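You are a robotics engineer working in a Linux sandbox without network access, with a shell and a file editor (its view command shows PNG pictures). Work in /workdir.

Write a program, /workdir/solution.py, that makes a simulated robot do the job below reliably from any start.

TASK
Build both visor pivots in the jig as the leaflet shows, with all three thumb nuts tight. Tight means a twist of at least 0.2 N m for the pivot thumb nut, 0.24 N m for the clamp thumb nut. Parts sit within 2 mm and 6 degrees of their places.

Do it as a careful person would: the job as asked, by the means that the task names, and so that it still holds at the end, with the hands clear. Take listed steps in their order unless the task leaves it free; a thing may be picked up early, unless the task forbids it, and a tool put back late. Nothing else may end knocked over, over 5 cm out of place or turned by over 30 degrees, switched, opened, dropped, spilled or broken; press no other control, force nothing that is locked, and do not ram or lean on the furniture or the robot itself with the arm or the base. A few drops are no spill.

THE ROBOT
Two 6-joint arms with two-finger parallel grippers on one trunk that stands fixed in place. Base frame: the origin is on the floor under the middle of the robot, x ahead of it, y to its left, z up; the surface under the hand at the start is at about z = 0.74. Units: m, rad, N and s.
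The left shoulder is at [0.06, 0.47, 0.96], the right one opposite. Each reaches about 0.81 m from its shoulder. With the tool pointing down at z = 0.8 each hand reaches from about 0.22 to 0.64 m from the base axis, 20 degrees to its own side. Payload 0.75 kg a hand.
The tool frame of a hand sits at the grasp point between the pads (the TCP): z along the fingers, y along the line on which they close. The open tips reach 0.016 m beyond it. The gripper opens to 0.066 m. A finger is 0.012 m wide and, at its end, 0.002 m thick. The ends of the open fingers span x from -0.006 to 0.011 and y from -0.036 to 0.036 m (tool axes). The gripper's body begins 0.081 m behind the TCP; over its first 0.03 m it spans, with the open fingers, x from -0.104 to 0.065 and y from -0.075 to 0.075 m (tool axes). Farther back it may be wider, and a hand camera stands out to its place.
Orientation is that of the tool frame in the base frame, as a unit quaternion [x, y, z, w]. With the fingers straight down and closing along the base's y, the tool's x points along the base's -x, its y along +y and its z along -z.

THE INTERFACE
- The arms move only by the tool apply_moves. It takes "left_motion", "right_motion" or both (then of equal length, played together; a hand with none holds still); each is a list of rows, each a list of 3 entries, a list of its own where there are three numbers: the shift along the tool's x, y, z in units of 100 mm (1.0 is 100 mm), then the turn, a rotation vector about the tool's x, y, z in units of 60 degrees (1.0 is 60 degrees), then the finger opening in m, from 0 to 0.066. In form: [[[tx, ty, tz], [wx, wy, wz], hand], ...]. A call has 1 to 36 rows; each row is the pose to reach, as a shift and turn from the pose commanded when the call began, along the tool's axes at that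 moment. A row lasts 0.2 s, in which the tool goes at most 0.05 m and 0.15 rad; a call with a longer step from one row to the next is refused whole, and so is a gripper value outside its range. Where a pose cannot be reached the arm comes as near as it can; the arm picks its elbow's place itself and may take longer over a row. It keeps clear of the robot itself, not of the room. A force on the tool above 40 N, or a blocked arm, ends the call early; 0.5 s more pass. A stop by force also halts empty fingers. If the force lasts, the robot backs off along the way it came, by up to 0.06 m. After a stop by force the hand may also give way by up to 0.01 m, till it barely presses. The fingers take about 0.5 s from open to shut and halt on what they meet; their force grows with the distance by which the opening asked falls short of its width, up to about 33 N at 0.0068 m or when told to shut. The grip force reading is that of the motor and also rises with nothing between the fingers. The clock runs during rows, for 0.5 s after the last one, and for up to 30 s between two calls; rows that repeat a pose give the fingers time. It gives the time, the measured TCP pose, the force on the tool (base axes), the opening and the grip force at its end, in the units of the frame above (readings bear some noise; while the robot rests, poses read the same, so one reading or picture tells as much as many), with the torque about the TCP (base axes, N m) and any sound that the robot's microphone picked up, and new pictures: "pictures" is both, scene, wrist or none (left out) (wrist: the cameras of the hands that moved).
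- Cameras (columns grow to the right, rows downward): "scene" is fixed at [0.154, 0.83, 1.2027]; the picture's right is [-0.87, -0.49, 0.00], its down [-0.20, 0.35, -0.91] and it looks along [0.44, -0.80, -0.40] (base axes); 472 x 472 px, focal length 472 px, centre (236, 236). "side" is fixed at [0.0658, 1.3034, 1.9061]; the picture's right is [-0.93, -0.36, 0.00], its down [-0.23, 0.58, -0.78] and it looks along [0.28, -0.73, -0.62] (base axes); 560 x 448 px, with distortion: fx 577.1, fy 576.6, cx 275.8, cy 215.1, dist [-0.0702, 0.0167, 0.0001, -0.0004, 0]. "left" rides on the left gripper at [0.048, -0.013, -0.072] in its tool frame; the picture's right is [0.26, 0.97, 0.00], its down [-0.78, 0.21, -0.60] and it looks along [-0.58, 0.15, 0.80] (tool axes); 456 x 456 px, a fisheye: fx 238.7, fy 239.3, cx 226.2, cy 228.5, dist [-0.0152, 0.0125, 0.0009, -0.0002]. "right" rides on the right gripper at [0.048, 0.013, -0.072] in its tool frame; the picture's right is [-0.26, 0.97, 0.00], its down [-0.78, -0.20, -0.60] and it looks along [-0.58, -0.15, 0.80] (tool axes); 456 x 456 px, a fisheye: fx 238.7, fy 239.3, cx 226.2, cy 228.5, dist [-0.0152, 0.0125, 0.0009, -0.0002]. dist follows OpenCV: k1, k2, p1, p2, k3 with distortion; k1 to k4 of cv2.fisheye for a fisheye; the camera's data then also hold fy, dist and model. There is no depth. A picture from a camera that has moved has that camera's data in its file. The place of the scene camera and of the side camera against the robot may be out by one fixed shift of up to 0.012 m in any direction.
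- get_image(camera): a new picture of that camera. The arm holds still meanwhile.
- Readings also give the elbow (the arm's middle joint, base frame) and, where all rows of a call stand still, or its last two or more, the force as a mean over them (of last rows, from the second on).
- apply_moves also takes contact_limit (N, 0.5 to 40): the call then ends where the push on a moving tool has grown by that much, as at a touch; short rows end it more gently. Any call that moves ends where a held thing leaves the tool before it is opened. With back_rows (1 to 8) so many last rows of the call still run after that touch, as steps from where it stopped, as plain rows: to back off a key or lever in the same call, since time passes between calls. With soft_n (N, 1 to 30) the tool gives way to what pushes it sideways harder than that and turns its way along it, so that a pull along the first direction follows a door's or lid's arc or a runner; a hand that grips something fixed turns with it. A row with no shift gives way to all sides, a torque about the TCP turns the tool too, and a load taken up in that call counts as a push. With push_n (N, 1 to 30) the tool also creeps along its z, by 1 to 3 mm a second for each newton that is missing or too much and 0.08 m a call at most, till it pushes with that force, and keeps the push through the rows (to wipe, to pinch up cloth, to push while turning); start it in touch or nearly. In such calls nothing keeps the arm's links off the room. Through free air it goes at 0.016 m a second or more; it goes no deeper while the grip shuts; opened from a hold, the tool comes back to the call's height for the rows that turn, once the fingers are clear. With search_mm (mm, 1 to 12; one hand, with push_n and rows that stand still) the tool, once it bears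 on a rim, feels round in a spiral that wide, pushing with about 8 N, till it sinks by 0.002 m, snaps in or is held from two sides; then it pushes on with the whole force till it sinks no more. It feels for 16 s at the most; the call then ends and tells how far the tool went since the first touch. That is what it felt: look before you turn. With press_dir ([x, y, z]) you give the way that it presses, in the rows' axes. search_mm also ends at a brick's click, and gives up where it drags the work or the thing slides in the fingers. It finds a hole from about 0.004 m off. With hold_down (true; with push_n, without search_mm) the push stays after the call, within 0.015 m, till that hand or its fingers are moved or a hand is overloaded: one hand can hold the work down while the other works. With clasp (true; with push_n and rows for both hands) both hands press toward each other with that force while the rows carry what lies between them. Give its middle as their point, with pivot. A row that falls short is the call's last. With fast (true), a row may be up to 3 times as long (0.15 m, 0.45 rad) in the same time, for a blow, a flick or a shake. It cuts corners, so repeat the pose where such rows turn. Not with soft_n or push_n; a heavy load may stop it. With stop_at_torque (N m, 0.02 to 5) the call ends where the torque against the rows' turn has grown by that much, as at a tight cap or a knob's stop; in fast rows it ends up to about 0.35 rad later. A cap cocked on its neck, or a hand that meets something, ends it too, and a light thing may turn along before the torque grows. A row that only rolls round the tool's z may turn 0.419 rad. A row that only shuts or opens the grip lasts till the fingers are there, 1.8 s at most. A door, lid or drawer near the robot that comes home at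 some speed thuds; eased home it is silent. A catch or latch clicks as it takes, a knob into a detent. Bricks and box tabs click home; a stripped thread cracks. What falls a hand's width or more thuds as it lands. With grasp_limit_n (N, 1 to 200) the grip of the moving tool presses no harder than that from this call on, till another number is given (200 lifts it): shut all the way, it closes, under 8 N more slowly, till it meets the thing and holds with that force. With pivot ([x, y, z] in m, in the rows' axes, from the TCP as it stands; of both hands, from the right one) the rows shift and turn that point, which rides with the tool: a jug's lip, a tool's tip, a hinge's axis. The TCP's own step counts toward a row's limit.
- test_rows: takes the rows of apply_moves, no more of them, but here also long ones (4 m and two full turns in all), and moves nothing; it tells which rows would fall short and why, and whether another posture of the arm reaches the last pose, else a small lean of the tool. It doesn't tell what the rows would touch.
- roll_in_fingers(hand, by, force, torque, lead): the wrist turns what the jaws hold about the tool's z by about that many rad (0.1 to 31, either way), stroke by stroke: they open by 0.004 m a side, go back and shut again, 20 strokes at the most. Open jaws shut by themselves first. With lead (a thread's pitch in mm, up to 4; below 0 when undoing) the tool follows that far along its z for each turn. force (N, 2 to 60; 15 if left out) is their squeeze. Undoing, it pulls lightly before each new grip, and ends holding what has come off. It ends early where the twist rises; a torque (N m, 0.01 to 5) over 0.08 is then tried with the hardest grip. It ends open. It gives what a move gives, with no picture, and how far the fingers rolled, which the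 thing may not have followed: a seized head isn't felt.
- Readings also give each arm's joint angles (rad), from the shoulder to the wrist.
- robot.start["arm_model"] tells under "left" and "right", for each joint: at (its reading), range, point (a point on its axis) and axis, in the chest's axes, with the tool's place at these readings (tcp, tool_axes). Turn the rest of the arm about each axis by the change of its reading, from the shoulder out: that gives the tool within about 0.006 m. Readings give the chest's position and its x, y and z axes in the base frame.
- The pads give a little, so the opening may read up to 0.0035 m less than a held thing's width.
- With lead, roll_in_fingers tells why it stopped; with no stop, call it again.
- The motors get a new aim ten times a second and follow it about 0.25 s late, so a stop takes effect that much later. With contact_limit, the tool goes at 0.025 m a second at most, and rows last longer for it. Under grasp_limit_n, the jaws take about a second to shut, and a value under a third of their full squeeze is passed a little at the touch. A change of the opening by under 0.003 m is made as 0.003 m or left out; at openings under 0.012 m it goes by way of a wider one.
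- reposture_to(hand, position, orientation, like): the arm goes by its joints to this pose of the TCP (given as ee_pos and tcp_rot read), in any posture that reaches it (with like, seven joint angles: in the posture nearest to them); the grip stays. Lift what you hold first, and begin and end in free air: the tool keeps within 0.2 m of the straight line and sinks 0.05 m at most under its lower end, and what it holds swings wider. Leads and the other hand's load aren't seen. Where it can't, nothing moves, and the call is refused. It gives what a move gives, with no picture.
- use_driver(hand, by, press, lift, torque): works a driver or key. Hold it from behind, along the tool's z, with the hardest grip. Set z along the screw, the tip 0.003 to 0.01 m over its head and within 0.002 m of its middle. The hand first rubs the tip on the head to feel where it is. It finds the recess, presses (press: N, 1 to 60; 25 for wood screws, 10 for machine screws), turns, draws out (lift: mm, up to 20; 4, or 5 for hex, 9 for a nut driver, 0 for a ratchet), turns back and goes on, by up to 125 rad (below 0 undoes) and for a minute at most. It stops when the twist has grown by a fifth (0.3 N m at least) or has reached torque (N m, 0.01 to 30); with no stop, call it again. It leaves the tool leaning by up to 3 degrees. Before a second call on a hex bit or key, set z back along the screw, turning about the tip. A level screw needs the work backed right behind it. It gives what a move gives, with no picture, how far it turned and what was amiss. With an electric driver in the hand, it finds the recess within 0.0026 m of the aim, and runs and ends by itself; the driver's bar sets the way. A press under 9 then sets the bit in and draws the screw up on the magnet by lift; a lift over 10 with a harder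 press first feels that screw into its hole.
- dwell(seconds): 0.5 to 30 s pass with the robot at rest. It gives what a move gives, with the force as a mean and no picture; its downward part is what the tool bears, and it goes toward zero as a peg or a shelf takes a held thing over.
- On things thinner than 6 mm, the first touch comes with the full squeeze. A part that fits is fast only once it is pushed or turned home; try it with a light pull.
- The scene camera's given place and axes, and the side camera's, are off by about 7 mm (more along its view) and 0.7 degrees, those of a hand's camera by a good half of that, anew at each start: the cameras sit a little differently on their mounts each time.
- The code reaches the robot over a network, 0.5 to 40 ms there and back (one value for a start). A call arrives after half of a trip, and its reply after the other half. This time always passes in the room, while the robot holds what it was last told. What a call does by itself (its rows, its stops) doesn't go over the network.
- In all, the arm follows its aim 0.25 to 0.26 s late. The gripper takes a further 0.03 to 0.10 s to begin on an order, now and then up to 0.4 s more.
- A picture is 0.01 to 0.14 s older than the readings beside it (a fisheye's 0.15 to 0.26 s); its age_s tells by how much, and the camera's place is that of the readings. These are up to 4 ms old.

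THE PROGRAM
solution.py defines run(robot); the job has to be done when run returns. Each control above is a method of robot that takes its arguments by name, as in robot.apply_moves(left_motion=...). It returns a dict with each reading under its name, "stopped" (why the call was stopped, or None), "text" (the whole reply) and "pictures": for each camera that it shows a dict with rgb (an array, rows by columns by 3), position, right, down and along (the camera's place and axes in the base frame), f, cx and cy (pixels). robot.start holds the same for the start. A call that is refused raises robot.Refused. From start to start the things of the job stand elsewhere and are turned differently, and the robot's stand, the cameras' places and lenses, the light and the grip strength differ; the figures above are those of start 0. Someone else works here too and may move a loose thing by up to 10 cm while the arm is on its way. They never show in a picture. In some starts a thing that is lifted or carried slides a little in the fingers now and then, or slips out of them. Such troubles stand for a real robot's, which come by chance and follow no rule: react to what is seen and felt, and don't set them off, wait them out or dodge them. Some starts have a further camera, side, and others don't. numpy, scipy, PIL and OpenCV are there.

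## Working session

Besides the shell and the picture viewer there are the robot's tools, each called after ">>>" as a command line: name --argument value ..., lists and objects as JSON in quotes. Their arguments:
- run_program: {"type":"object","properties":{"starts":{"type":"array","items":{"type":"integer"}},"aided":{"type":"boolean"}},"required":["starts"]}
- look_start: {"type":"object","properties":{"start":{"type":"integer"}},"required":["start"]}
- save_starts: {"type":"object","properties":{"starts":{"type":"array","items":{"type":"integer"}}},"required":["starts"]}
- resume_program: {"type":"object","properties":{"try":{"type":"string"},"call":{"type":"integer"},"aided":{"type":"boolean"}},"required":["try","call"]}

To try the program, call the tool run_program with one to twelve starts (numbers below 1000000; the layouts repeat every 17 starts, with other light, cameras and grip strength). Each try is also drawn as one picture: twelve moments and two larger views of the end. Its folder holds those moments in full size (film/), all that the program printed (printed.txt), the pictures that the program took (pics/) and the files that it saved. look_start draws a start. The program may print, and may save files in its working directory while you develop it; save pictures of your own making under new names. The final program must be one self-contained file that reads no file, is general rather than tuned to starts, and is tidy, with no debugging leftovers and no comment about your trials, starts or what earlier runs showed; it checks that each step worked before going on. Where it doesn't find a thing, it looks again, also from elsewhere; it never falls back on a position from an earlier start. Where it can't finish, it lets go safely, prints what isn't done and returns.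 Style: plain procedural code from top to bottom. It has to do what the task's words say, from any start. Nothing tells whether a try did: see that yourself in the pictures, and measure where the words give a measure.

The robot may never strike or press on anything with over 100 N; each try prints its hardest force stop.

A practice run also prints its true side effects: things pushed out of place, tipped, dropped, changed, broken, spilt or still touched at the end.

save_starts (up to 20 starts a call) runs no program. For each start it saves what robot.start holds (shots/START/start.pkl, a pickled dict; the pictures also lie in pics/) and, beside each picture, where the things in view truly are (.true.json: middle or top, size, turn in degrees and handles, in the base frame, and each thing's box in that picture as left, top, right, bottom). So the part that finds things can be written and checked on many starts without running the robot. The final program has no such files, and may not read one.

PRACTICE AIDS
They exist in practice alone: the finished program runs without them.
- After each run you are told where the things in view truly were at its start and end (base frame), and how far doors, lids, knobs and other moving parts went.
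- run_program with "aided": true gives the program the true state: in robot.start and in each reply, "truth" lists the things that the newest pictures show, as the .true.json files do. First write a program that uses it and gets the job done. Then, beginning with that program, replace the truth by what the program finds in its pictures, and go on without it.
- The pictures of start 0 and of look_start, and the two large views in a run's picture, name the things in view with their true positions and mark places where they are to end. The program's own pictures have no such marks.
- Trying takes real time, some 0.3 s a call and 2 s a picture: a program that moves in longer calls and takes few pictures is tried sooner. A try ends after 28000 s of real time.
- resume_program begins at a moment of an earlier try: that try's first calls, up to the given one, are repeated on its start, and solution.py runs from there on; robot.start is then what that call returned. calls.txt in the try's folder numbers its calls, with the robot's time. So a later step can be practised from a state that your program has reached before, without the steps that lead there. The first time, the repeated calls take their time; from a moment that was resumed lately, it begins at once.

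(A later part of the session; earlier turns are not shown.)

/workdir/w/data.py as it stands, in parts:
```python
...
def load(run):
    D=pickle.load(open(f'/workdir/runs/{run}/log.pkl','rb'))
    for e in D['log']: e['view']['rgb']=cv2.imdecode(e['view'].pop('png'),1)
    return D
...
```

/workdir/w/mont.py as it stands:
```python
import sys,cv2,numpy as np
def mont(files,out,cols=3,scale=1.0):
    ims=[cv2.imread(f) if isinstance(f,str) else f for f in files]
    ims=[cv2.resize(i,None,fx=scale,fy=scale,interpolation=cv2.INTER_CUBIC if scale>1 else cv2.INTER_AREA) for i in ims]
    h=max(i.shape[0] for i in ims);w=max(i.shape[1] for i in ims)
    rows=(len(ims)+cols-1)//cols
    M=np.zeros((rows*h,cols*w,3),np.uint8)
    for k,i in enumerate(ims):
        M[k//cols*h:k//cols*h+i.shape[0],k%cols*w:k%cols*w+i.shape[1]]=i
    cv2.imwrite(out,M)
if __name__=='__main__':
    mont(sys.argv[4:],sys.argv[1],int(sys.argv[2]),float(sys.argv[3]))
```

```bash
cd /workdir && cat src/g_work.py src/dev.py w/data.py w/t_cal.py w/resume.py w/t_log.py w/t_side.py build.py
```

```text
# ---------------------------------------------------------------- the jig and what goes on it

# For each part: its place on the back plate (plate and clamp nut: on the jig), how far it sinks along its pin,
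# and the direction from which the pads close on it there (None: any).
PLACES = dict(plate=((54, 0, 16), 6.0, 0), clamp=((0, 0, 23.5), 19.5, None), pawl=((47, 16, 7.5), 7.6, 0),
              buffer=((32, 2, 7.5), 7.6, np.pi / 2), catch=((30, -16, 7.5), 7.6, 0), wheel=((0, 0, 7.5), 9.1, 0),
              cover=((0, 0, 17.3), 19.0, 0), nut=((0, 0, 24.8), 11.5, None))
STEPS = [(kind, side) for kind in PLACES for side in (0, 1) if (kind, side) != ('clamp', 1)]


def place_of(kind, side):
    """A part's pose on the jig."""
    if kind in ('plate', 'clamp'):
        return turn(z=side * np.pi) @ shift(*PLACES[kind][0])
    plates = [T for other, T in state['built'] if other == 'plate' and (T[0, 3] < 0) == side]
    return (plates + [place_of('plate', side)])[0] @ shift(*PLACES[kind][0])


def fitting_point(kind, side):
    return apply(place_of(kind, side), [GRIPS[kind][0], 0, 0])


def fitters(kind, side):
    """The hands that reach a part's place from straight above."""
    point = apply(state['things']['jig'], fitting_point(kind, side))
    return [hand for hand in HANDS if norm((point - arms[hand]['shoulder'])[:2]) < REACH - 17]


def see_work(view, radius=14):
    """Fits the jig, with what is built on it, to a view. Tells whether it was there."""
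    hold = arms[view['hand']]['holds']
    others = [(hold['kind'], view_tool(view) @ hold['pose'])] if hold else []
    SHAPES['work'] = joined([('jig', np.eye(4))] + state['built'])
    jig = state['things']['jig']
    jig = flat(*jig[:2, 3], TABLE, yaw_of(jig))
    starts = [jig @ turn(z=a) for a in np.arange(-(radius // 10), radius // 10 + 1) * 0.02]
    start = slide('work', starts, view, radius, others, blur=1 + radius / 20)[0][1]
    result = fit('work', start, [view], [5, 5, 1, 0.005, 0.005, 0.05], others, reaches=(4, 2, 1.5, 1.5))
    note('   work', unstep(inv(state['things']['jig']) @ result['pose']) * [1, 1, 1, 1e3, 1e3, 1e3],  #D
         round(result['score'], 2), round(result['seen'], 2))  #D
    if result['score'] > 0.35:
        state['things']['jig'] = result['pose']
    return result['score'] > 0.35


def cost_of_shifts(shifts):
    """How awkward the work would be with the jig shifted so; endless where some place on it is out of reach."""
    jig = state['things']['jig']
    points = apply(jig, [fitting_point(*job) for job in STEPS])[:, :2]
    own = [int(side != (jig[1, 0] < 0) or kind == 'clamp') for kind, side in STEPS]
    far = np.array([norm(points + shifts[:, None] - arms[hand]['shoulder'][:2]) for hand in HANDS])
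    limit = REACH - np.where(shifts.any(1), 29, 19)
    passed_over = (far[own, :, range(len(own))] > limit + 4).sum(0)
    overhang = (state['front'] + 5 - apply(jig, SHAPES['jig']['corners'])[:, 0].min() - shifts[:, 0]).clip(0)
    return np.where((far.min(0).max(1) < limit) & (overhang < 60), 25 * passed_over + 4 * overhang, np.inf)


def next_pull():
    """The hand and the shift of the next pull that brings all places on the jig within reach; None if they are.
    An arm is strong enough for this only near the line to its shoulder."""
    jig, plan = state['things']['jig'], floor_plan('jig')
    under = np.zeros((121, 121), np.float32)
    outline = np.round(apply(turn(z=yaw_of(jig)), np.c_[box(-133, 133, -53, 53), np.zeros(4)])[:, 1::-1] / CELL)
    cv2.fillConvexPoly(under, outline.astype(np.int32) + 60, 1)
    shifts = np.stack(np.meshgrid(np.arange(-280, 61, 5.0), np.arange(-240, 241, 5.0), indexing='ij'), -1)
    at, here = jig[:2, 3] + shifts, (56, 48)
    boards, parts = (cv2.filter2D(np.float32(plan == h), -1, under)[tuple(cells_of(at).T)].T for h in (8, TAKEN))
    toll = np.where(boards < boards[here] + 0.5, 150 * (parts > 0.5) + 5 * (boards > 0.5), np.inf)
    legs = []
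    for hand, way, slant in product(HANDS, (1, -1), (0, 0.24, -0.24)):
        line = arms[hand]['shoulder'][:2] - at
        along, cost = way * unit(line) @ turn(z=slant)[:2, :2], 60.0
        for length in np.arange(5, 185, 5):
            end = tuple(np.round((shifts + along * length) / 5 + here).astype(int).clip(0, (68, 96)).transpose(2, 0, 1))
            far = np.maximum(norm(line), norm(line - along * length))
            cost = cost + toll[end] + 3 - way + 4 * abs(slant) + np.where(far < REACH + 105, far > REACH + 40, np.inf)
            if length > 15 and length % 10 == 0:
                legs.append((hand, np.r_[along[here] * length, 0], end, cost))
    value = cost_of_shifts(shifts.reshape(-1, 2)).reshape(toll.shape)
    stay = value[here]
    for _ in range(7):
        value = np.min([value] + [cost + value[end] for _, _, end, cost in legs], 0)
    if value[here] == np.inf:
        raise Trouble('there is no room to draw the jig within reach')
    return min(legs, key=lambda leg: (leg[3] + value[leg[2]])[here])[:2] if value[here] < stay else None


def pull_jig(hand, d):
    """Takes the jig by its middle stud, with one pad behind it, and slides it by d."""
    use(hand)
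    stud = apply(state['things']['jig'], [0, 0, 32])
    out = unit((stud - arms[hand]['shoulder']) * [1, 1, 0])
    line = d * np.sign(d @ out)
    for lean in np.arange(0, 1.0, 0.04):
        G = turn(z=np.arctan2(line[1], line[0])) @ turn(y=-lean) @ turn(z=np.pi / 2) @ DOWN @ shift(-4, 0, 5 - TIP)
        if all(reachable(hand, shift(*stud + d * k) @ G, REACH - 12) for k in (0, 1)):
            break
    arms[hand]['opening'] = 28
    view = look_from(hand, shift(*stud) @ G @ shift(z=-45))
    keep('stud', view)  #D
    if not see_work(view, 25):
        return
    stud = apply(state['things']['jig'], [0, 0, 30 + 5 * lean])
    note('pull', hand, stud, d, lean)  #D
    settle_at(hand, shift(*stud) @ G, 2.5)
    set_fingers(hand, 0)
    if gap_of(hand) > 3:
        start = tool(hand)
        give = 4 * unit(d) + 25 * (unit(d) - out * (unit(d) @ out)) + [0, 0, 3]
        move(hand, shift(*give) @ start, shift(*d + give) @ start, pace=8, rest=1)
        regain_command(hand)
        note('   pulled', (tool(hand) - start)[:3, 3], gap_of(hand))  #D
        state['things']['jig'] = shift(*(tool(hand) - start)[:2, 3]) @ state['things']['jig']
    let_go(hand, 28)
    view = look_from(hand, viewpoint(hand, apply(state['things']['jig'], [0, 0, 16]), 110, 0, 0))
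    keep('drawn', view)  #D
    see_work(view, 60)


def plan_fitting(part, side):
    """A grip with which a hand can both take a part and fit it: (hand, grip, opening, pose on the jig), or None."""
    kind, things, found = part['kind'], standing(part), []
    closing = PLACES[kind][2]
    for hand in fitters(kind, side) if part['flat'] else ():
        for spin in spins(kind):
            G = grip_on(kind, spin)
            opening, gap = free_opening(part['pose'] @ G, GRIPS[kind][2], things)
            if gap < 2 or not reachable(hand, part['pose'] @ G):
                continue
            ways = spins(kind)[::3] if closing is None else [closing, closing + np.pi]
            for way in ways if SHAPES[kind].get('round') else [spin]:
                end = state['things']['jig'] @ place_of(kind, side) @ grip_on(kind, way)
                if reachable(hand, end, REACH - 6):
                    cost = sum(abs(posture(hand, T)[5]) for T in (part['pose'] @ G, end)) - gap * 4
                    found.append((cost, hand, G, opening, way))
    return min(found, key=lambda c: c[0])[1:] if found else None


def aim(hand, kind, side, way, height):
    """The tool's pose that holds the part this high over its place."""
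    held = arms[hand]['holds']['pose']
    goal = state['things']['jig'] @ place_of(kind, side) @ shift(z=height)
    if SHAPES[kind].get('round'):
        goal = goal @ turn(z=way - yaw_of(inv(held) @ DOWN))
    return goal @ inv(held)


def error_of(hand, kind, side):
    """The held part's pose to its place."""
    return inv(state['things']['jig'] @ place_of(kind, side)) @ tool(hand) @ arms[hand]['holds']['pose']


def fit_part(hand, kind, side, way):
    sink = PLACES[kind][1]
    top = 28.8 if kind == 'wheel' else sink
    for height in (top + 14, top + 3):
        goal = aim(hand, kind, side, way, height)
        if height > top + 5:
            view = look_from(hand, goal)
        else:
            move(hand, goal, pace=6, rest=1, pictures='wrist')
            view = take_view(hand)
        in_hand(hand, view)
        see_work(view)
        keep('over', view, kind=kind, held=arms[hand]['holds']['pose'], jig=state['things']['jig'],  #D
             built=list(state['built']))  #D
        note('   error', unstep(error_of(hand, kind, side)) * [1, 1, 1, 1e3, 1e3, 1e3])  #D
    move(hand, aim(hand, kind, side, way, sink + 0.5), pace=4, rest=1)
    note('   error', unstep(error_of(hand, kind, side)) * [1, 1, 1, 1e3, 1e3, 1e3])  #D
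    send(hand, [np.zeros(6)] * 6, push_n=8, search_mm=3, pictures='wrist')
    note('   pushed', unstep(error_of(hand, kind, side)) * [1, 1, 1, 1e3, 1e3, 1e3])  #D
    view = take_view(hand)
    in_hand(hand, view, 3)
    see_work(view)
    keep('pushed', view, kind=kind, held=arms[hand]['holds']['pose'], jig=state['things']['jig'],  #D
         built=list(state['built']))  #D
    note('   error', unstep(error_of(hand, kind, side)) * [1, 1, 1, 1e3, 1e3, 1e3])  #D
    if kind in ('nut', 'clamp'):
        for _ in range(6):
            reply = call('roll_in_fingers', hand=hand, by=31, force=15, torque=0.35, lead=1.25)
            arms[hand].update(command=None, opening=gap_of(hand))
            note('   rolled', unstep(error_of(hand, kind, side)) * [1, 1, 1, 1e3, 1e3, 1e3])  #D
            if error_of(hand, kind, side)[2, 3] < 1 or 'twist' in reply['text']:
                break
    let_go(hand, GRIPS[kind][2] + 5)
    state['built'].append((kind, place_of(kind, side)))
    arms[hand]['opening'] = OPEN
    view = look_from(hand, raised(hand, tool(hand) @ shift(-20, 0, 0), 850))
    see_work(view)
    keep('after', view, kind=kind, jig=state['things']['jig'], built=list(state['built']))  #D
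    report(kind, side)  #D


def do_step(kind, side):
    for _ in range(5):
        place = apply(state['things']['jig'], fitting_point(kind, side))
        other = apply(state['things']['jig'], fitting_point(kind, 1 - side))
        part = min((p for p in state['loose'] if p['kind'] == kind),
                   key=lambda p: (other - place)[1] * middle_of(p)[1])
        if not examine(part):
            raise Trouble('lost')
        plan = plan_fitting(part, side)
        if plan is None:
            lay_aside(part, fitters(kind, side))
        elif take(plan[0], part, *plan[1:3]):
            return fit_part(plan[0], kind, side, plan[3])
    raise Trouble('tries')


def survey():
    views = []
    for hand, side in zip(HANDS, (1, -1)):
        use(hand)
        own = [look_from(hand, within_reach(hand, shift(x, y, 900) @ DOWN))
               for k, y in enumerate((530, 320, 110) if side > 0 else (-430, -230, -30))
               for x in (330, 500)[::1 - k % 2 * 2]]
        find_mount(hand, own)
        views += own
    return views


def jig_views(hand, jig):
    use(hand)
    centre, views = apply(jig, [0, 0, 16]), []
    out = centre - arms[hand]['shoulder']
    for spin, lean, roll, distance in ((0, 0, 0, 130), (-1.2, 0.5, 0.3, 100), (-2.4, 0.3, -0.3, 140),
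                                       (0, 0.7, 0, 80), (1.2, 0.5, -0.35, 100), (2.4, 0.3, 0.3, 140)):
        for more in np.arange(0, 1, 0.05):
            T = shift(*centre) @ turn(z=np.arctan2(out[1], out[0])) @ turn(y=-lean - more) @ turn(x=roll) \
                @ turn(z=spin) @ DOWN @ shift(-10, 0, -distance)
            if reachable(hand, T, REACH - 4):
                views.append(look_from(hand, T))
                break
    return views


def run(robot):
    state.update(robot=robot, reply=robot.start, built=[], loose=[])
    for hand in HANDS:
        set_up_arm(hand, robot.start)
    views = survey()
    for view in views:  #D
        keep('survey', view)  #D
    things = state['things'] = find_fixtures(views)
    close = jig_views('right', things['jig']) + jig_views('left', things['jig'])
    for view in close:  #D
        keep('jig', view)  #D
    calibrate(views + close, things)
    state['loose'] = true_parts()
    snap('calibrated')  #D
    for _ in range(7):
        pull = next_pull()
        if pull is None:
            break
        pull_jig(*pull)
    for kind, side in STEPS[:LAST]:
        snap((kind, side))  #D
        do_step(kind, side)
    for hand in HANDS:
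        park(hand)
LAST = 7


import pickle, time, traceback
LOG = []; TRUTH = {}; MOVES = []; SNAPS = {}
DBG = open('dbg.txt', 'w')
np.set_printoptions(suppress=True, precision=1, linewidth=220)
def note(*a):
    print('[%d %.0fs]' % (state.get('calls', 0), state['reply']['time']), *a, file=DBG, flush=True)
_call = call
def call(control, **arguments):
    state['calls'] = state.get('calls', 0) + 1
    r = _call(control, **arguments)
    extra = [l for l in r['text'].split('\n') if not l.startswith(('left_', 'right_', 'time', 'chest', 'left joints', 'right joints', 'stops so far'))]
    if extra or r['stopped']: note('  >', control, extra)
    for t in r.get('truth') or []: TRUTH[t['name'], round(t['centre'][1], 2)] = t
    return r
def keep(tag, view, **more):
    v = {k: view[k] for k in ('hand', 'q', 'gap', 'lens')}
    v['png'] = cv2.imencode('.png', view['rgb'])[1]
    LOG.append(dict(tag=tag, view=v, call=state['calls'], truth=state['reply'].get('truth'), **more))
_run = run
def run(robot):
    try:
        _run(robot)
    except Exception:
        traceback.print_exc(file=DBG); traceback.print_exc(limit=-2)
    s = dict(robot.start); s['pictures'] = {k: v for k, v in s['pictures'].items() if k in HANDS}
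    pickle.dump(dict(start=s, log=LOG, moves=MOVES, snaps=SNAPS, arms=arms, state={k: v for k, v in state.items() if k not in ('robot', 'reply', 'views')}), open('log.pkl', 'wb'))
    DBG.flush()
NAMES={'back plate':'plate','ratchet wheel':'wheel','pawl':'pawl','buffer':'buffer','release catch':'catch','pivot cover':'cover','pivot thumb nut':'nut','clamp thumb nut':'clamp'}
OFF=dict(plate=8,cover=18,pawl=-13.3,catch=20)
def show(T): return np.r_[T[:3,3],np.degrees(yaw_of(T)),np.degrees(tilt_of(T))]
def true_pose(t): return flat(t['centre'][0]*1e3,t['centre'][1]*1e3,t['foot_top_z'][0]*1e3,np.radians(t['yaw']))@shift(-OFF.get(NAMES.get(t['name']),0))
def true_parts():
    J=[true_pose(t) for t in TRUTH.values() if t['name']=='pivot jig'][0];d=state['things']['jig'][:3,3]-J[:3,3];out=[]
    for t in list(TRUTH.values())[::-1]:
        if t['name'] in NAMES and not any(p['kind']==NAMES[t['name']] and norm(p['pose'][:3,3]-true_pose(t)[:3,3])<110 for p in out):
            out.append(dict(kind=NAMES[t['name']],pose=shift(*d)@true_pose(t),flat=True))
    return out
def report(kind,side):
    L=state['reply'].get('truth') or [];J=[t for t in L if t['name']=='pivot jig']
    if not J: return
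    J=true_pose(J[0])
    if abs(wrap(yaw_of(J)-yaw_of(state['things']['jig'])))>1.5: J=J@turn(z=np.pi)
    c=[(unstep(inv(J@place_of(kind,side))@true_pose(t))*[1,1,1,57.3,57.3,57.3],t['tilt']) for t in L if NAMES.get(t['name'])==kind]
    if c: note('TRUE',kind,side,*min(c,key=lambda d:norm(d[0][:3])))
def snap(label):
    SNAPS[state['calls']] = pickle.dumps((arms, {k: v for k, v in state.items() if k not in ('robot', 'reply', 'views')})); note('=====', label)
import pickle,cv2,numpy as np,glob,sys
sys.path.insert(0,'/workdir/w')
from mont import mont
def load(run):
    D=pickle.load(open(f'/workdir/runs/{run}/log.pkl','rb'))
    for e in D['log']: e['view']['rgb']=cv2.imdecode(e['view'].pop('png'),1)
    return D
def lib(*files):
    g={'note':print,'keep':lambda *a,**k:None};files=files or sorted(glob.glob('/workdir/src/[a-z]_*.py'))
    for f in files: exec(compile(open(f).read(),f,'exec'),g)
    return g
np.set_printoptions(suppress=True,precision=1,linewidth=220)
NAMES={'pivot jig':'jig','back plate':'plate','ratchet wheel':'wheel','pawl':'pawl','buffer':'buffer','release catch':'catch','pivot cover':'cover','pivot thumb nut':'nut','clamp thumb nut':'clamp'}
def draw(g,view,items,s=3,crop=True,pad=14,gam=.7,size=None):
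    U=[]
    for kind,T in items:
        rows=g['visible_edges'](kind,T,view,[i for i in items if i[1] is not T]);u=g['project'](view,g['apply'](g['inv'](g['camera'](view))@T,rows[:,:3]));U.append(u)
    u=np.concatenate(U) if U else np.zeros((0,2))
    a,b=(np.maximum(U[0].min(0)-pad,0).astype(int),np.minimum(U[0].max(0)+pad,455).astype(int)) if crop else (np.zeros(2,int),np.array([456,456]))
    if (b-a).min()<5: a,b=np.zeros(2,int),np.array([456,456])
    if size: s=size/(b-a).max()
    im=cv2.resize(view['rgb'][a[1]:b[1],a[0]:b[0],::-1],None,fx=s,fy=s,interpolation=cv2.INTER_CUBIC);im=((im/255.)**gam*255).astype(np.uint8)
    fr=g['is_free'](g['prepare'](view),u)
    for p,f in zip((u-a+.5)*s-.5,fr): cv2.circle(im,(int(round(p[0])),int(round(p[1]))),1 if s>3.5 else 0,(255,0,255) if f else (0,255,0),-1)
    return im
def setup(g,D):
    g['state'].clear();g['arms'].clear()
    for h in ('left','right'): g['set_up_arm'](h,D['start'])
def truths(D):
    T={}
    for L in [D['start'].get('truth')]+[e['truth'] for e in D['log']]:
        for t in L or []:
            if not any(n==t['name'] and np.linalg.norm(np.array(c)-t['centre'])<.01 for n,c in T): T[t['name'],tuple(t['centre'])]=t
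    return list(T.values())
def calibrated(g,r):
    D=load(r);setup(g,D);er,th,fr=pickle.load(open(f'/workdir/runs/{r}/cal.pkl','rb'));g['state']['front']=fr
    for h in er:g['arms'][h].update(er[h])
    return D,th
RUNS=[r.split('/')[-1] for r in sorted(glob.glob('/workdir/runs/00[78]_*'))]
import sys,time;sys.path.insert(0,'w')
from data import *
g=lib();g['note']=lambda *a:None
for r in sys.argv[1:]:
    D=load(r[5:]);setup(g,D);TT=truths(D)
    jig=[t for t in TT if t['name']=='pivot jig'][0];J=g['flat'](*np.array(jig['centre'][:2])*1e3,740,np.radians(jig['yaw']))
    M=[]
    for h in ('left','right'):
        g['note']=lambda *a:M.extend(a[2:]);g['find_mount'](h,[e['view'] for e in D['log'] if e['tag']=='survey' and e['view']['hand']==h]);g['note']=lambda *a:None
    t0=time.time();th=g['find_fixtures']([e['view'] for e in D['log'] if e['tag'] in('survey','high')]);t1=time.time()
    f=lambda T:np.r_[T[:2,3],np.degrees(g['yaw_of'](T))]
    def err(T): d=f(T)-f(J);d[2]=(d[2]+90)%180-90;return d
    e0=err(th['jig'])
    S=g['calibrate']([e['view'] for e in D['log'] if e['tag'] in('survey','high','jig')],th)
    m=np.array([s['miss'] for s in S])
    print(r[5:],'jig',e0,err(th['jig']),'front',g['state']['front'],'L',f(th['left']),'R',f(th['right']),'n',len(S),sum(s['name']!='jig' for s in S),'miss',np.median(m).round(1),(m>5).sum(),'t %.1f %.1f'%(t1-t0,time.time()-t1))
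    print('      ',M[0][:3],M[1],M[2][:3],M[3],*[(g['arms'][h]['errors']*np.repeat([1e3,1e3,1,1e3],3))[[1,2,6,7,8]] for h in ('left','right')])
    pickle.dump(({h:{k:g['arms'][h][k] for k in('errors','mount')} for h in ('left','right')},th,g['state']['front']),open(r+'/cal.pkl','wb'))
"""python w/resume.py RUN extra.py : builds a solution.py that restores arms/state from a run and then runs extra's run()"""
import sys,pickle,base64,glob,subprocess
D=pickle.load(open(f'runs/{sys.argv[1]}/log.pkl','rb'))
snap=D['snaps'][int(sys.argv[3])] if len(sys.argv)>3 else pickle.dumps((D['arms'],D['state']))
open('w/_snap.py','w').write('''
import pickle, base64
def restore(robot):
    a, s = pickle.loads(base64.b64decode(%r))
    arms.update(a); state.update(s); state.update(robot=robot, reply=robot.start)
    for h in HANDS: arms[h]['command'] = None
''' % base64.b64encode(snap)+open(sys.argv[2]).read())
subprocess.run(['python','build.py','dev']+sorted(glob.glob('src/[a-z]_*.py'))+['w/_snap.py'])
"""t_log.py RUN size tags first last"""
import sys,time;sys.path.insert(0,'w')
from data import *
import os;os.chdir('/tmp')
g=lib(*sorted(glob.glob('/workdir/src/[a-z]_*.py')),'/workdir/src/dev.py');G=type('G',(),g);g['note']=lambda *a:None
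D=load(sys.argv[1]);G.arms.update(D['arms']);G.state.update(D['state']);out=[];size=int(sys.argv[2])
for e in D['log']:
    if e['tag'] not in sys.argv[3].split(',') or not int(sys.argv[4])<=e['call']<=int(sys.argv[5]):continue
    v=e['view'];items=[]
    if 'held' in e: items.append((e['kind'],G.view_tool(v)@e['held']))
    if 'pose' in e: items.append((e['kind'],e['pose']))
    if 'jig' in e: items+=[(k,e['jig']@T) for k,T in e['built'][::-1]]+[('jig',e['jig'])]
    im=draw(g,v,items,size=size,pad=int(sys.argv[6]) if len(sys.argv)>6 else 45,crop=bool(items));cv2.putText(im,'%s %d'%(e['tag'],e['call']),(4,14),0,.5,(0,255,255));out.append(im)
mont(out[:24],'/workdir/w/a.png',1520//size)
import sys,time;sys.path.insert(0,'w')
from data import *
g=lib();G=type('G',(),g);g['note']=lambda *a:None
out=[]
for r in RUNS[2:]:
    D,th=calibrated(g,r)
    for e in D['log']:
        if e['tag']!='jig':continue
        v=e['view'];eye=G.apply(G.inv(th['jig']),G.camera(v)[:3,3])
        out.append((abs(eye[1])/eye[2],r,v,G.camera(v),th['jig'],eye))
out.sort(key=lambda o:-o[0]);ims=[]
for o in out[:4]:
    _,r,v,C,J,eye=o;print(r,eye)
    # rectify on the plane of the near side wall
    xs=np.arange(-140,140,.2);zs=np.arange(40,-12,-.2);s=np.sign(eye[1])
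    D,th=calibrated(g,r);P=G.sight('jig','jig',J,v,0);U=G.inv(P[0]['U'])
    pts=np.stack(np.broadcast_arrays(xs[None,:],50.*s,zs[:,None]),-1)
    im=G.sample(v['rgb'],G.project(v,G.apply(U,pts)),cv2.INTER_CUBIC)[...,::-1];im=((im/255.)**.7*255).astype(np.uint8)
    for z in (16,0,-3): im[int((40-z)/.2),::12]=(255,0,255)
    ims.append(im)
mont(ims,'w/a.png',1)
"""python build.py final|dev [files...]"""
import sys,re,glob
mode=sys.argv[1]
files=sys.argv[2:] or sorted(glob.glob('src/[a-z]_*.py'))
text=''.join(open(f).read() for f in files)
if mode=='final': text=''.join(l for l in text.splitlines(True) if not l.rstrip().endswith('#D'))
else: text+=open('src/dev.py').read()
open('solution.py','w').write(text);compile(text,'solution.py','exec');print(len(text.splitlines()),'lines')
```

View /workdir/start0/pics/000_side.png

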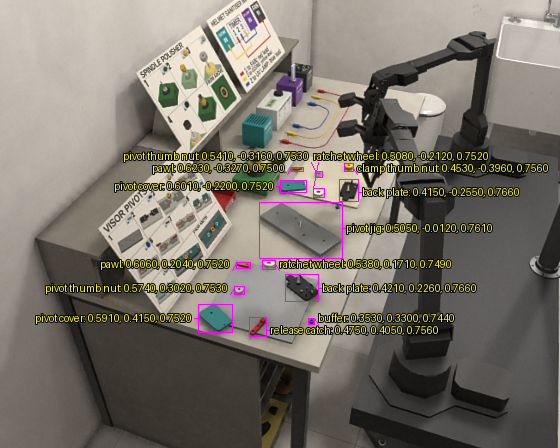

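```bash
cd /workdir && export OMP_NUM_THREADS=1 OPENBLAS_NUM_THREADS=1 && python - <<'E'
import sys;sys.path.insert(0,'w')
from data import *
D=load('013_start1')
seen=set()
for e in D['log'][::-1]:
    for t in e['truth'] or []:
        if t['name'] in('pivot jig','back plate','clamp thumb nut','pawl','buffer') and (t['name'],tuple(t['centre'])) not in seen and len(seen)<14:
            seen.add((t['name'],tuple(t['centre'])));print(e['call'],{k:v for k,v in t.items() if k!='box'})
E
cat runs/013_start1/dbg.txt | grep -v arrive | grep -v again | cut -c1-200 | tail -90
```

```text
197 {'name': 'pivot jig', 'centre': [0.41, -0.041, 0.761], 'size': [0.26, 0.1, 0.043], 'yaw': 125.0, 'tilt': 0, 'foot_top_z': [0.74, 0.783]}
197 {'name': 'back plate', 'centre': [0.329, 0.441, 0.878], 'size': [0.104, 0.055, 0.037], 'yaw': -90.0, 'tilt': 7, 'foot_top_z': [0.853, 0.902]}
197 {'name': 'pawl', 'centre': [0.345, 0.415, 0.875], 'size': [0.04, 0.012, 0.009], 'yaw': -92.0, 'tilt': 7, 'foot_top_z': [0.868, 0.881]}
197 {'name': 'buffer', 'centre': [0.329, 0.409, 0.877], 'size': [0.013, 0.012, 0.009], 'yaw': 14.0, 'tilt': 83, 'foot_top_z': [0.868, 0.885]}
197 {'name': 'back plate', 'centre': [0.347, -0.381, 0.766], 'size': [0.104, 0.055, 0.037], 'yaw': 24.0, 'tilt': 0, 'foot_top_z': [0.748, 0.785]}
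197 {'name': 'pawl', 'centre': [0.473, -0.103, 0.763], 'size': [0.04, 0.012, 0.009], 'yaw': -59.0, 'tilt': 0, 'foot_top_z': [0.759, 0.768]}
197 {'name': 'buffer', 'centre': [0.452, -0.098, 0.765], 'size': [0.013, 0.012, 0.009], 'yaw': 125.0, 'tilt': 90, 'foot_top_z': [0.756, 0.774]}
197 {'name': 'clamp thumb nut', 'centre': [0.41, -0.041, 0.78], 'size': [0.032, 0.032, 0.016], 'yaw': 175.0, 'tilt': 0, 'foot_top_z': [0.772, 0.788]}
193 {'name': 'back plate', 'centre': [0.329, 0.442, 0.878], 'size': [0.104, 0.055, 0.037], 'yaw': -90.0, 'tilt': 6, 'foot_top_z': [0.853, 0.902]}
193 {'name': 'pawl', 'centre': [0.344, 0.415, 0.875], 'size': [0.04, 0.012, 0.009], 'yaw': -92.0, 'tilt': 6, 'foot_top_z': [0.868, 0.881]}
193 {'name': 'pawl', 'centre': [0.474, -0.1, 0.763], 'size': [0.04, 0.012, 0.009], 'yaw': -60.0, 'tilt': 2, 'foot_top_z': [0.759, 0.768]}
193 {'name': 'buffer', 'centre': [0.471, -0.11, 0.772], 'size': [0.013, 0.012, 0.009], 'yaw': 0.0, 'tilt': 3, 'foot_top_z': [0.767, 0.777]}
191 {'name': 'buffer', 'centre': [0.329, 0.41, 0.877], 'size': [0.013, 0.012, 0.009], 'yaw': 10.0, 'tilt': 85, 'foot_top_z': [0.868, 0.885]}
191 {'name': 'pawl', 'centre': [0.473, -0.104, 0.763], 'size': [0.04, 0.012, 0.009], 'yaw': -60.0, 'tilt': 0, 'foot_top_z': [0.759, 0.768]}
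[112 268s]    in hand clamp [-0.  -0.  -0.  -0.9  3.4  0. ] 0.65 0.7 gap 29.9
[112 268s]    work [-3.5  0.9  0.7  0.1  4.5  9. ] 0.33 0.76
[112 268s]    error [   -1.6     1.4    20.1     3.     10.7 -1572.2]
[113 269s]    error [    0.2     0.6    19.9     0.8     4.8 -1572. ]
[114 286s]   > apply_moves ['the right tool went since the first touch: [-0.0042, -0.0024, -0.0089]']
[114 286s]    pushed [    1.5     1.6    11.    -20.2   -12.5 -1564.1]
[114 286s]    in hand clamp [ 0.5 -0.2 -0.3 -0.6  8.9 -0. ] 0.63 0.69 gap 29.9
[114 286s]    work [-0.   0.1  0.6  3.2  2.1  0.5] 0.43 0.71
[114 286s]    error [    1.3     1.1    10.1   -14.7    -9.2 -1564.7]
[115 330s]   > roll_in_fingers ['stopped: the force on the tool changed by as much as was asked; the commanded pose is now the measured one', 'fingers rolled: 3.002', 'strokes: 3']
[115 330s]    rolled [    1.8     5.9    10.7    64.6   -20.  -2807.4]
[116 395s]   > roll_in_fingers ['stopped: the force on the tool changed by as much as was asked; the commanded pose is now the measured one', 'fingers rolled: 4.381', 'strokes: 4']
[116 395s]    rolled [   0.9    7.4    1.9  -43.9   -1.  1845.7]
[117 436s]   > roll_in_fingers ['fingers rolled: 2.304', 'strokes: 4', 'stopped: the arm has no room for the strokes']
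[117 436s]    rolled [   3.5   -2.     4.7  -61.3   10.8 1845. ]
[118 495s]   > roll_in_fingers ['fingers rolled: 1.641', 'strokes: 4']
[118 495s]    rolled [   0.7    6.6   -2.3  -68.5  -25.9 2184.6]
[122 500s]    work [ 1.4  5.1  1.3 -1.4 -3.   5.6] 0.53 0.84
[122 500s] TRUE clamp 0 [ 0.   0.   8.5  0.   0.  50. ] 0
[122 500s] ===== ('pawl', 0)
[125 508s] examine pawl [454.5 364.1 748.  -72.    0. ] [745.8   1. ] True 0.8
[127 514s] take left pawl [ 1.4  1.5 -0.  -0.  -0.1 -6.1] 0.75
[132 520s]    in hand pawl [ -0.7  -0.   -0.1   0.4 -10.9  10.2] 0.78 0.59 gap 11.3
[136 528s]    in hand pawl [-0.1  0.2  0.1  0.4  9.8  5.5] 0.81 0.58 gap 11.3
[136 528s]    work [-1.9 -2.3 -0.3  0.1  5.6 -9.3] 0.51 0.57
[136 528s]    error [-0.8  4.5 29.  -1.8 16.2 16.1]
[137 530s]    in hand pawl [0.1 0.  0.1 0.9 1.9 3.5] 0.82 0.58 gap 11.3
[137 530s]    work [ 0.2 -0.2  0.5 -1.5 -2.8  2.6] 0.51 0.55
[137 530s]    error [-0.3  0.9 12.   1.4  8.1 -0.7]
[138 531s]    error [-1.   0.5  9.4  0.7  1.5 -1.3]
[139 538s]    pushed [-0.1  0.6  1.4  7.1 -6.  -4. ]
[139 538s]    in hand pawl [  0.1   0.1   0.6   1.4 -19.5   1.4] 0.73 0.58 gap 11.3
[139 538s]    work [-0.   0.4  0.3  1.3  0.8 -2.8] 0.49 0.51
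[139 538s]    error [ -0.    0.6   1.8   7.3 -26.3   0.1]
[143 542s]    work [ 1.3 -0.1  0.3 -2.3  0.3 -0.5] 0.54 1.0
[143 542s] TRUE pawl 0 [ 0.9 -1.3  3.5  0.   0.   0. ] 0
[143 542s] ===== ('pawl', 1)
[146 550s] examine pawl [ 441.1 -367.   748.   -94.     0. ] [745.1   0.9] True 0.8
[147 554s] take right pawl [ 0.1  0.3 -0.   0.1 -0.1 -9.7] 0.77
[150 558s]    in hand pawl [-0.5  0.3 -0.1  0.1 -3.4 -3.5] 0.65 0.52 gap 11.3
[153 563s]    in hand pawl [-0.8 -0.1 -0.  -0.1 -9.1  2.8] 0.72 0.51 gap 11.3
[153 563s]    work [ 0.6  0.1 -2.   2.4 -1.8  2.5] 0.45 0.32
[153 563s]    error [-0.8  1.1 24.7  0.  -8.8  1.2]
[154 564s]    in hand pawl [  0.1   0.1  -0.1  -0.4 -19.8  -5.6] 0.78 0.5 gap 11.3
[154 564s]    work [-0.5  2.4  0.3 -1.4 -1.9  0.2] 0.48 0.32
[154 564s]    error [ -0.2  -1.5   6.8 -12.4 -21.7  -8.6]
[155 566s]    error [-0.2 -1.5  3.9 -9.1  0.7  2.4]
[156 584s]   > apply_moves ['the right tool went since the first touch: [-0.001, -0.0023, 0.0]']
[156 584s]    pushed [ 1.   2.7 -4.7 32.3  8.7  4.3]
[156 584s]    in hand pawl [-0.1 -0.  -0.3 -8.6 -7.9 -8. ] 0.76 0.53 gap 11.3
[156 584s]    work [-0.9 -1.4  0.7  1.5  5.2 -2.1] 0.42 0.31
[156 584s]    error [-0.   1.5 -6.3 25.2  6.1 -1.7]
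[160 590s]    work [ 1.5  0.8  0.5 -0.7 -7.3 -9.8] 0.49 0.98
[160 590s] TRUE pawl 1 [ 0.  -1.5 -4.5  0.   0.  -4. ] 0
[160 590s] ===== ('buffer', 0)
[163 601s] examine buffer [290.1 337.6 740.   -0.    0. ] [742.4   0.4] True 0.84
[164 604s] take left buffer [-1.5  0.4 -0.   0.  -0.  -0. ] 0.87
[166 606s]    in hand buffer [ 0.5 -0.2  0.1  0.6 -4.7  0. ] 0.63 0.6 gap 11.6
[170 614s]    in hand buffer [ 0.4  0.1  0.  -0.1  7.2  0. ] 0.73 0.6 gap 11.6
[170 614s]    work [-2.2 -0.3 -1.8  1.3  5.8 -4.9] 0.37 0.59
[170 614s]    error [   4.7    1.4   16.4  -20.1   -6.5 1572.9]
[171 615s]    in hand buffer [ 0.2 -0.1  0.  -0.   1.3 -0. ] 0.64 0.6 gap 11.6
[171 615s]    work [ 0.5 -0.2  1.2 -1.5 -1.1 -1.3] 0.46 0.45
[171 615s]    error [   0.7    0.1    4.6   -3.6   -6.7 1572.4]
[172 616s]    error [   0.8   -0.2    3.3   -3.5   -4.1 1572. ]
[173 634s]   > apply_moves ['the left tool went since the first touch: [-0.0005, 0.0007, 0.0]']
[173 634s]    pushed [  -0.6   -0.2    2.6   22.4   25.4 1557. ]
[173 634s]    in hand buffer [-0.5  0.3  0.1  0.6 65.5  0. ] 0.71 0.58 gap 11.6
[173 634s]    work [-0.5  0.  -0.5  1.2  0.9 -0.6] 0.4 0.5
[173 634s]    error [  -0.4   -0.6    3.4  -29.8   77.7 1557.9]
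[177 639s]    work [ 1.3  0.6 -0.8 -0.6 -4.1  3.6] 0.31 0.96
[177 639s] TRUE buffer 0 [15.2 18.7 50.5  0.   0.  97. ] 86
[177 639s] ===== ('buffer', 1)
[182 655s] examine buffer [ 553.8 -420.8  748.     0.     0. ] [749.3   0.7] True 0.88
[183 660s] take right buffer [-1.   0.1  0.  -0.  -0.  -0. ] 0.85
[187 664s]    in hand buffer [ 1.3 -0.8  0.2  0.7  0.6  0. ] 0.8 0.63 gap 11.6
[190 669s]    in hand buffer [-0.1  0.2  0.  -0.5 -4.3 -0. ] 0.76 0.62 gap 11.6
[190 669s]    work [10.4  0.9  0.2  0.8 -3.6 -1.6] 0.29 0.42
[190 669s]    error [  -0.2   -2.3   19.3    1.3   -0.7 1573.9]
[191 671s]    in hand buffer [ 0.1  0.1  0.  -0.3 -3.  -0. ] 0.73 0.61 gap 11.6
[191 671s]    work [ 3.8  2.3 -1.1 -0.9 -0.  16. ] 0.3 0.39
[191 671s]    error [  -0.5   -0.6    8.6    2.6   -2.6 1573.4]
[192 672s]    error [   0.2    1.3    7.     1.6   -6.  1570.2]
[193 690s]   > apply_moves ['the right tool went since the first touch: [0.0028, 0.002, -0.0003]']
[193 690s]    pushed [   0.5    6.1    2.6   14.2   -9.6 1552.2]
[193 690s]    in hand buffer [  0.1  -0.2   0.1  -0.1 -31.2  -0. ] 0.8 0.62 gap 11.6
[193 690s]    work [ 3.6  1.7 -0.5  0.  -1.  20.4] 0.25 0.38
[193 690s]    error [   0.6    6.2    2.7   38.3  -34.3 1551.9]
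[197 694s]    work [  7.8   1.9   0.2   0.2  -0.4 -24.9] 0.28 0.68
[197 694s] TRUE buffer 1 [ -15.2   -0.3   -7.5   -0.    -0.  -180. ] 90
```

```bash
cd /workdir && export OMP_NUM_THREADS=1 OPENBLAS_NUM_THREADS=1 && python w/t_log.py 013_start1 380 stud,over,pushed 0 1000 20
```

```text
(no output)
```

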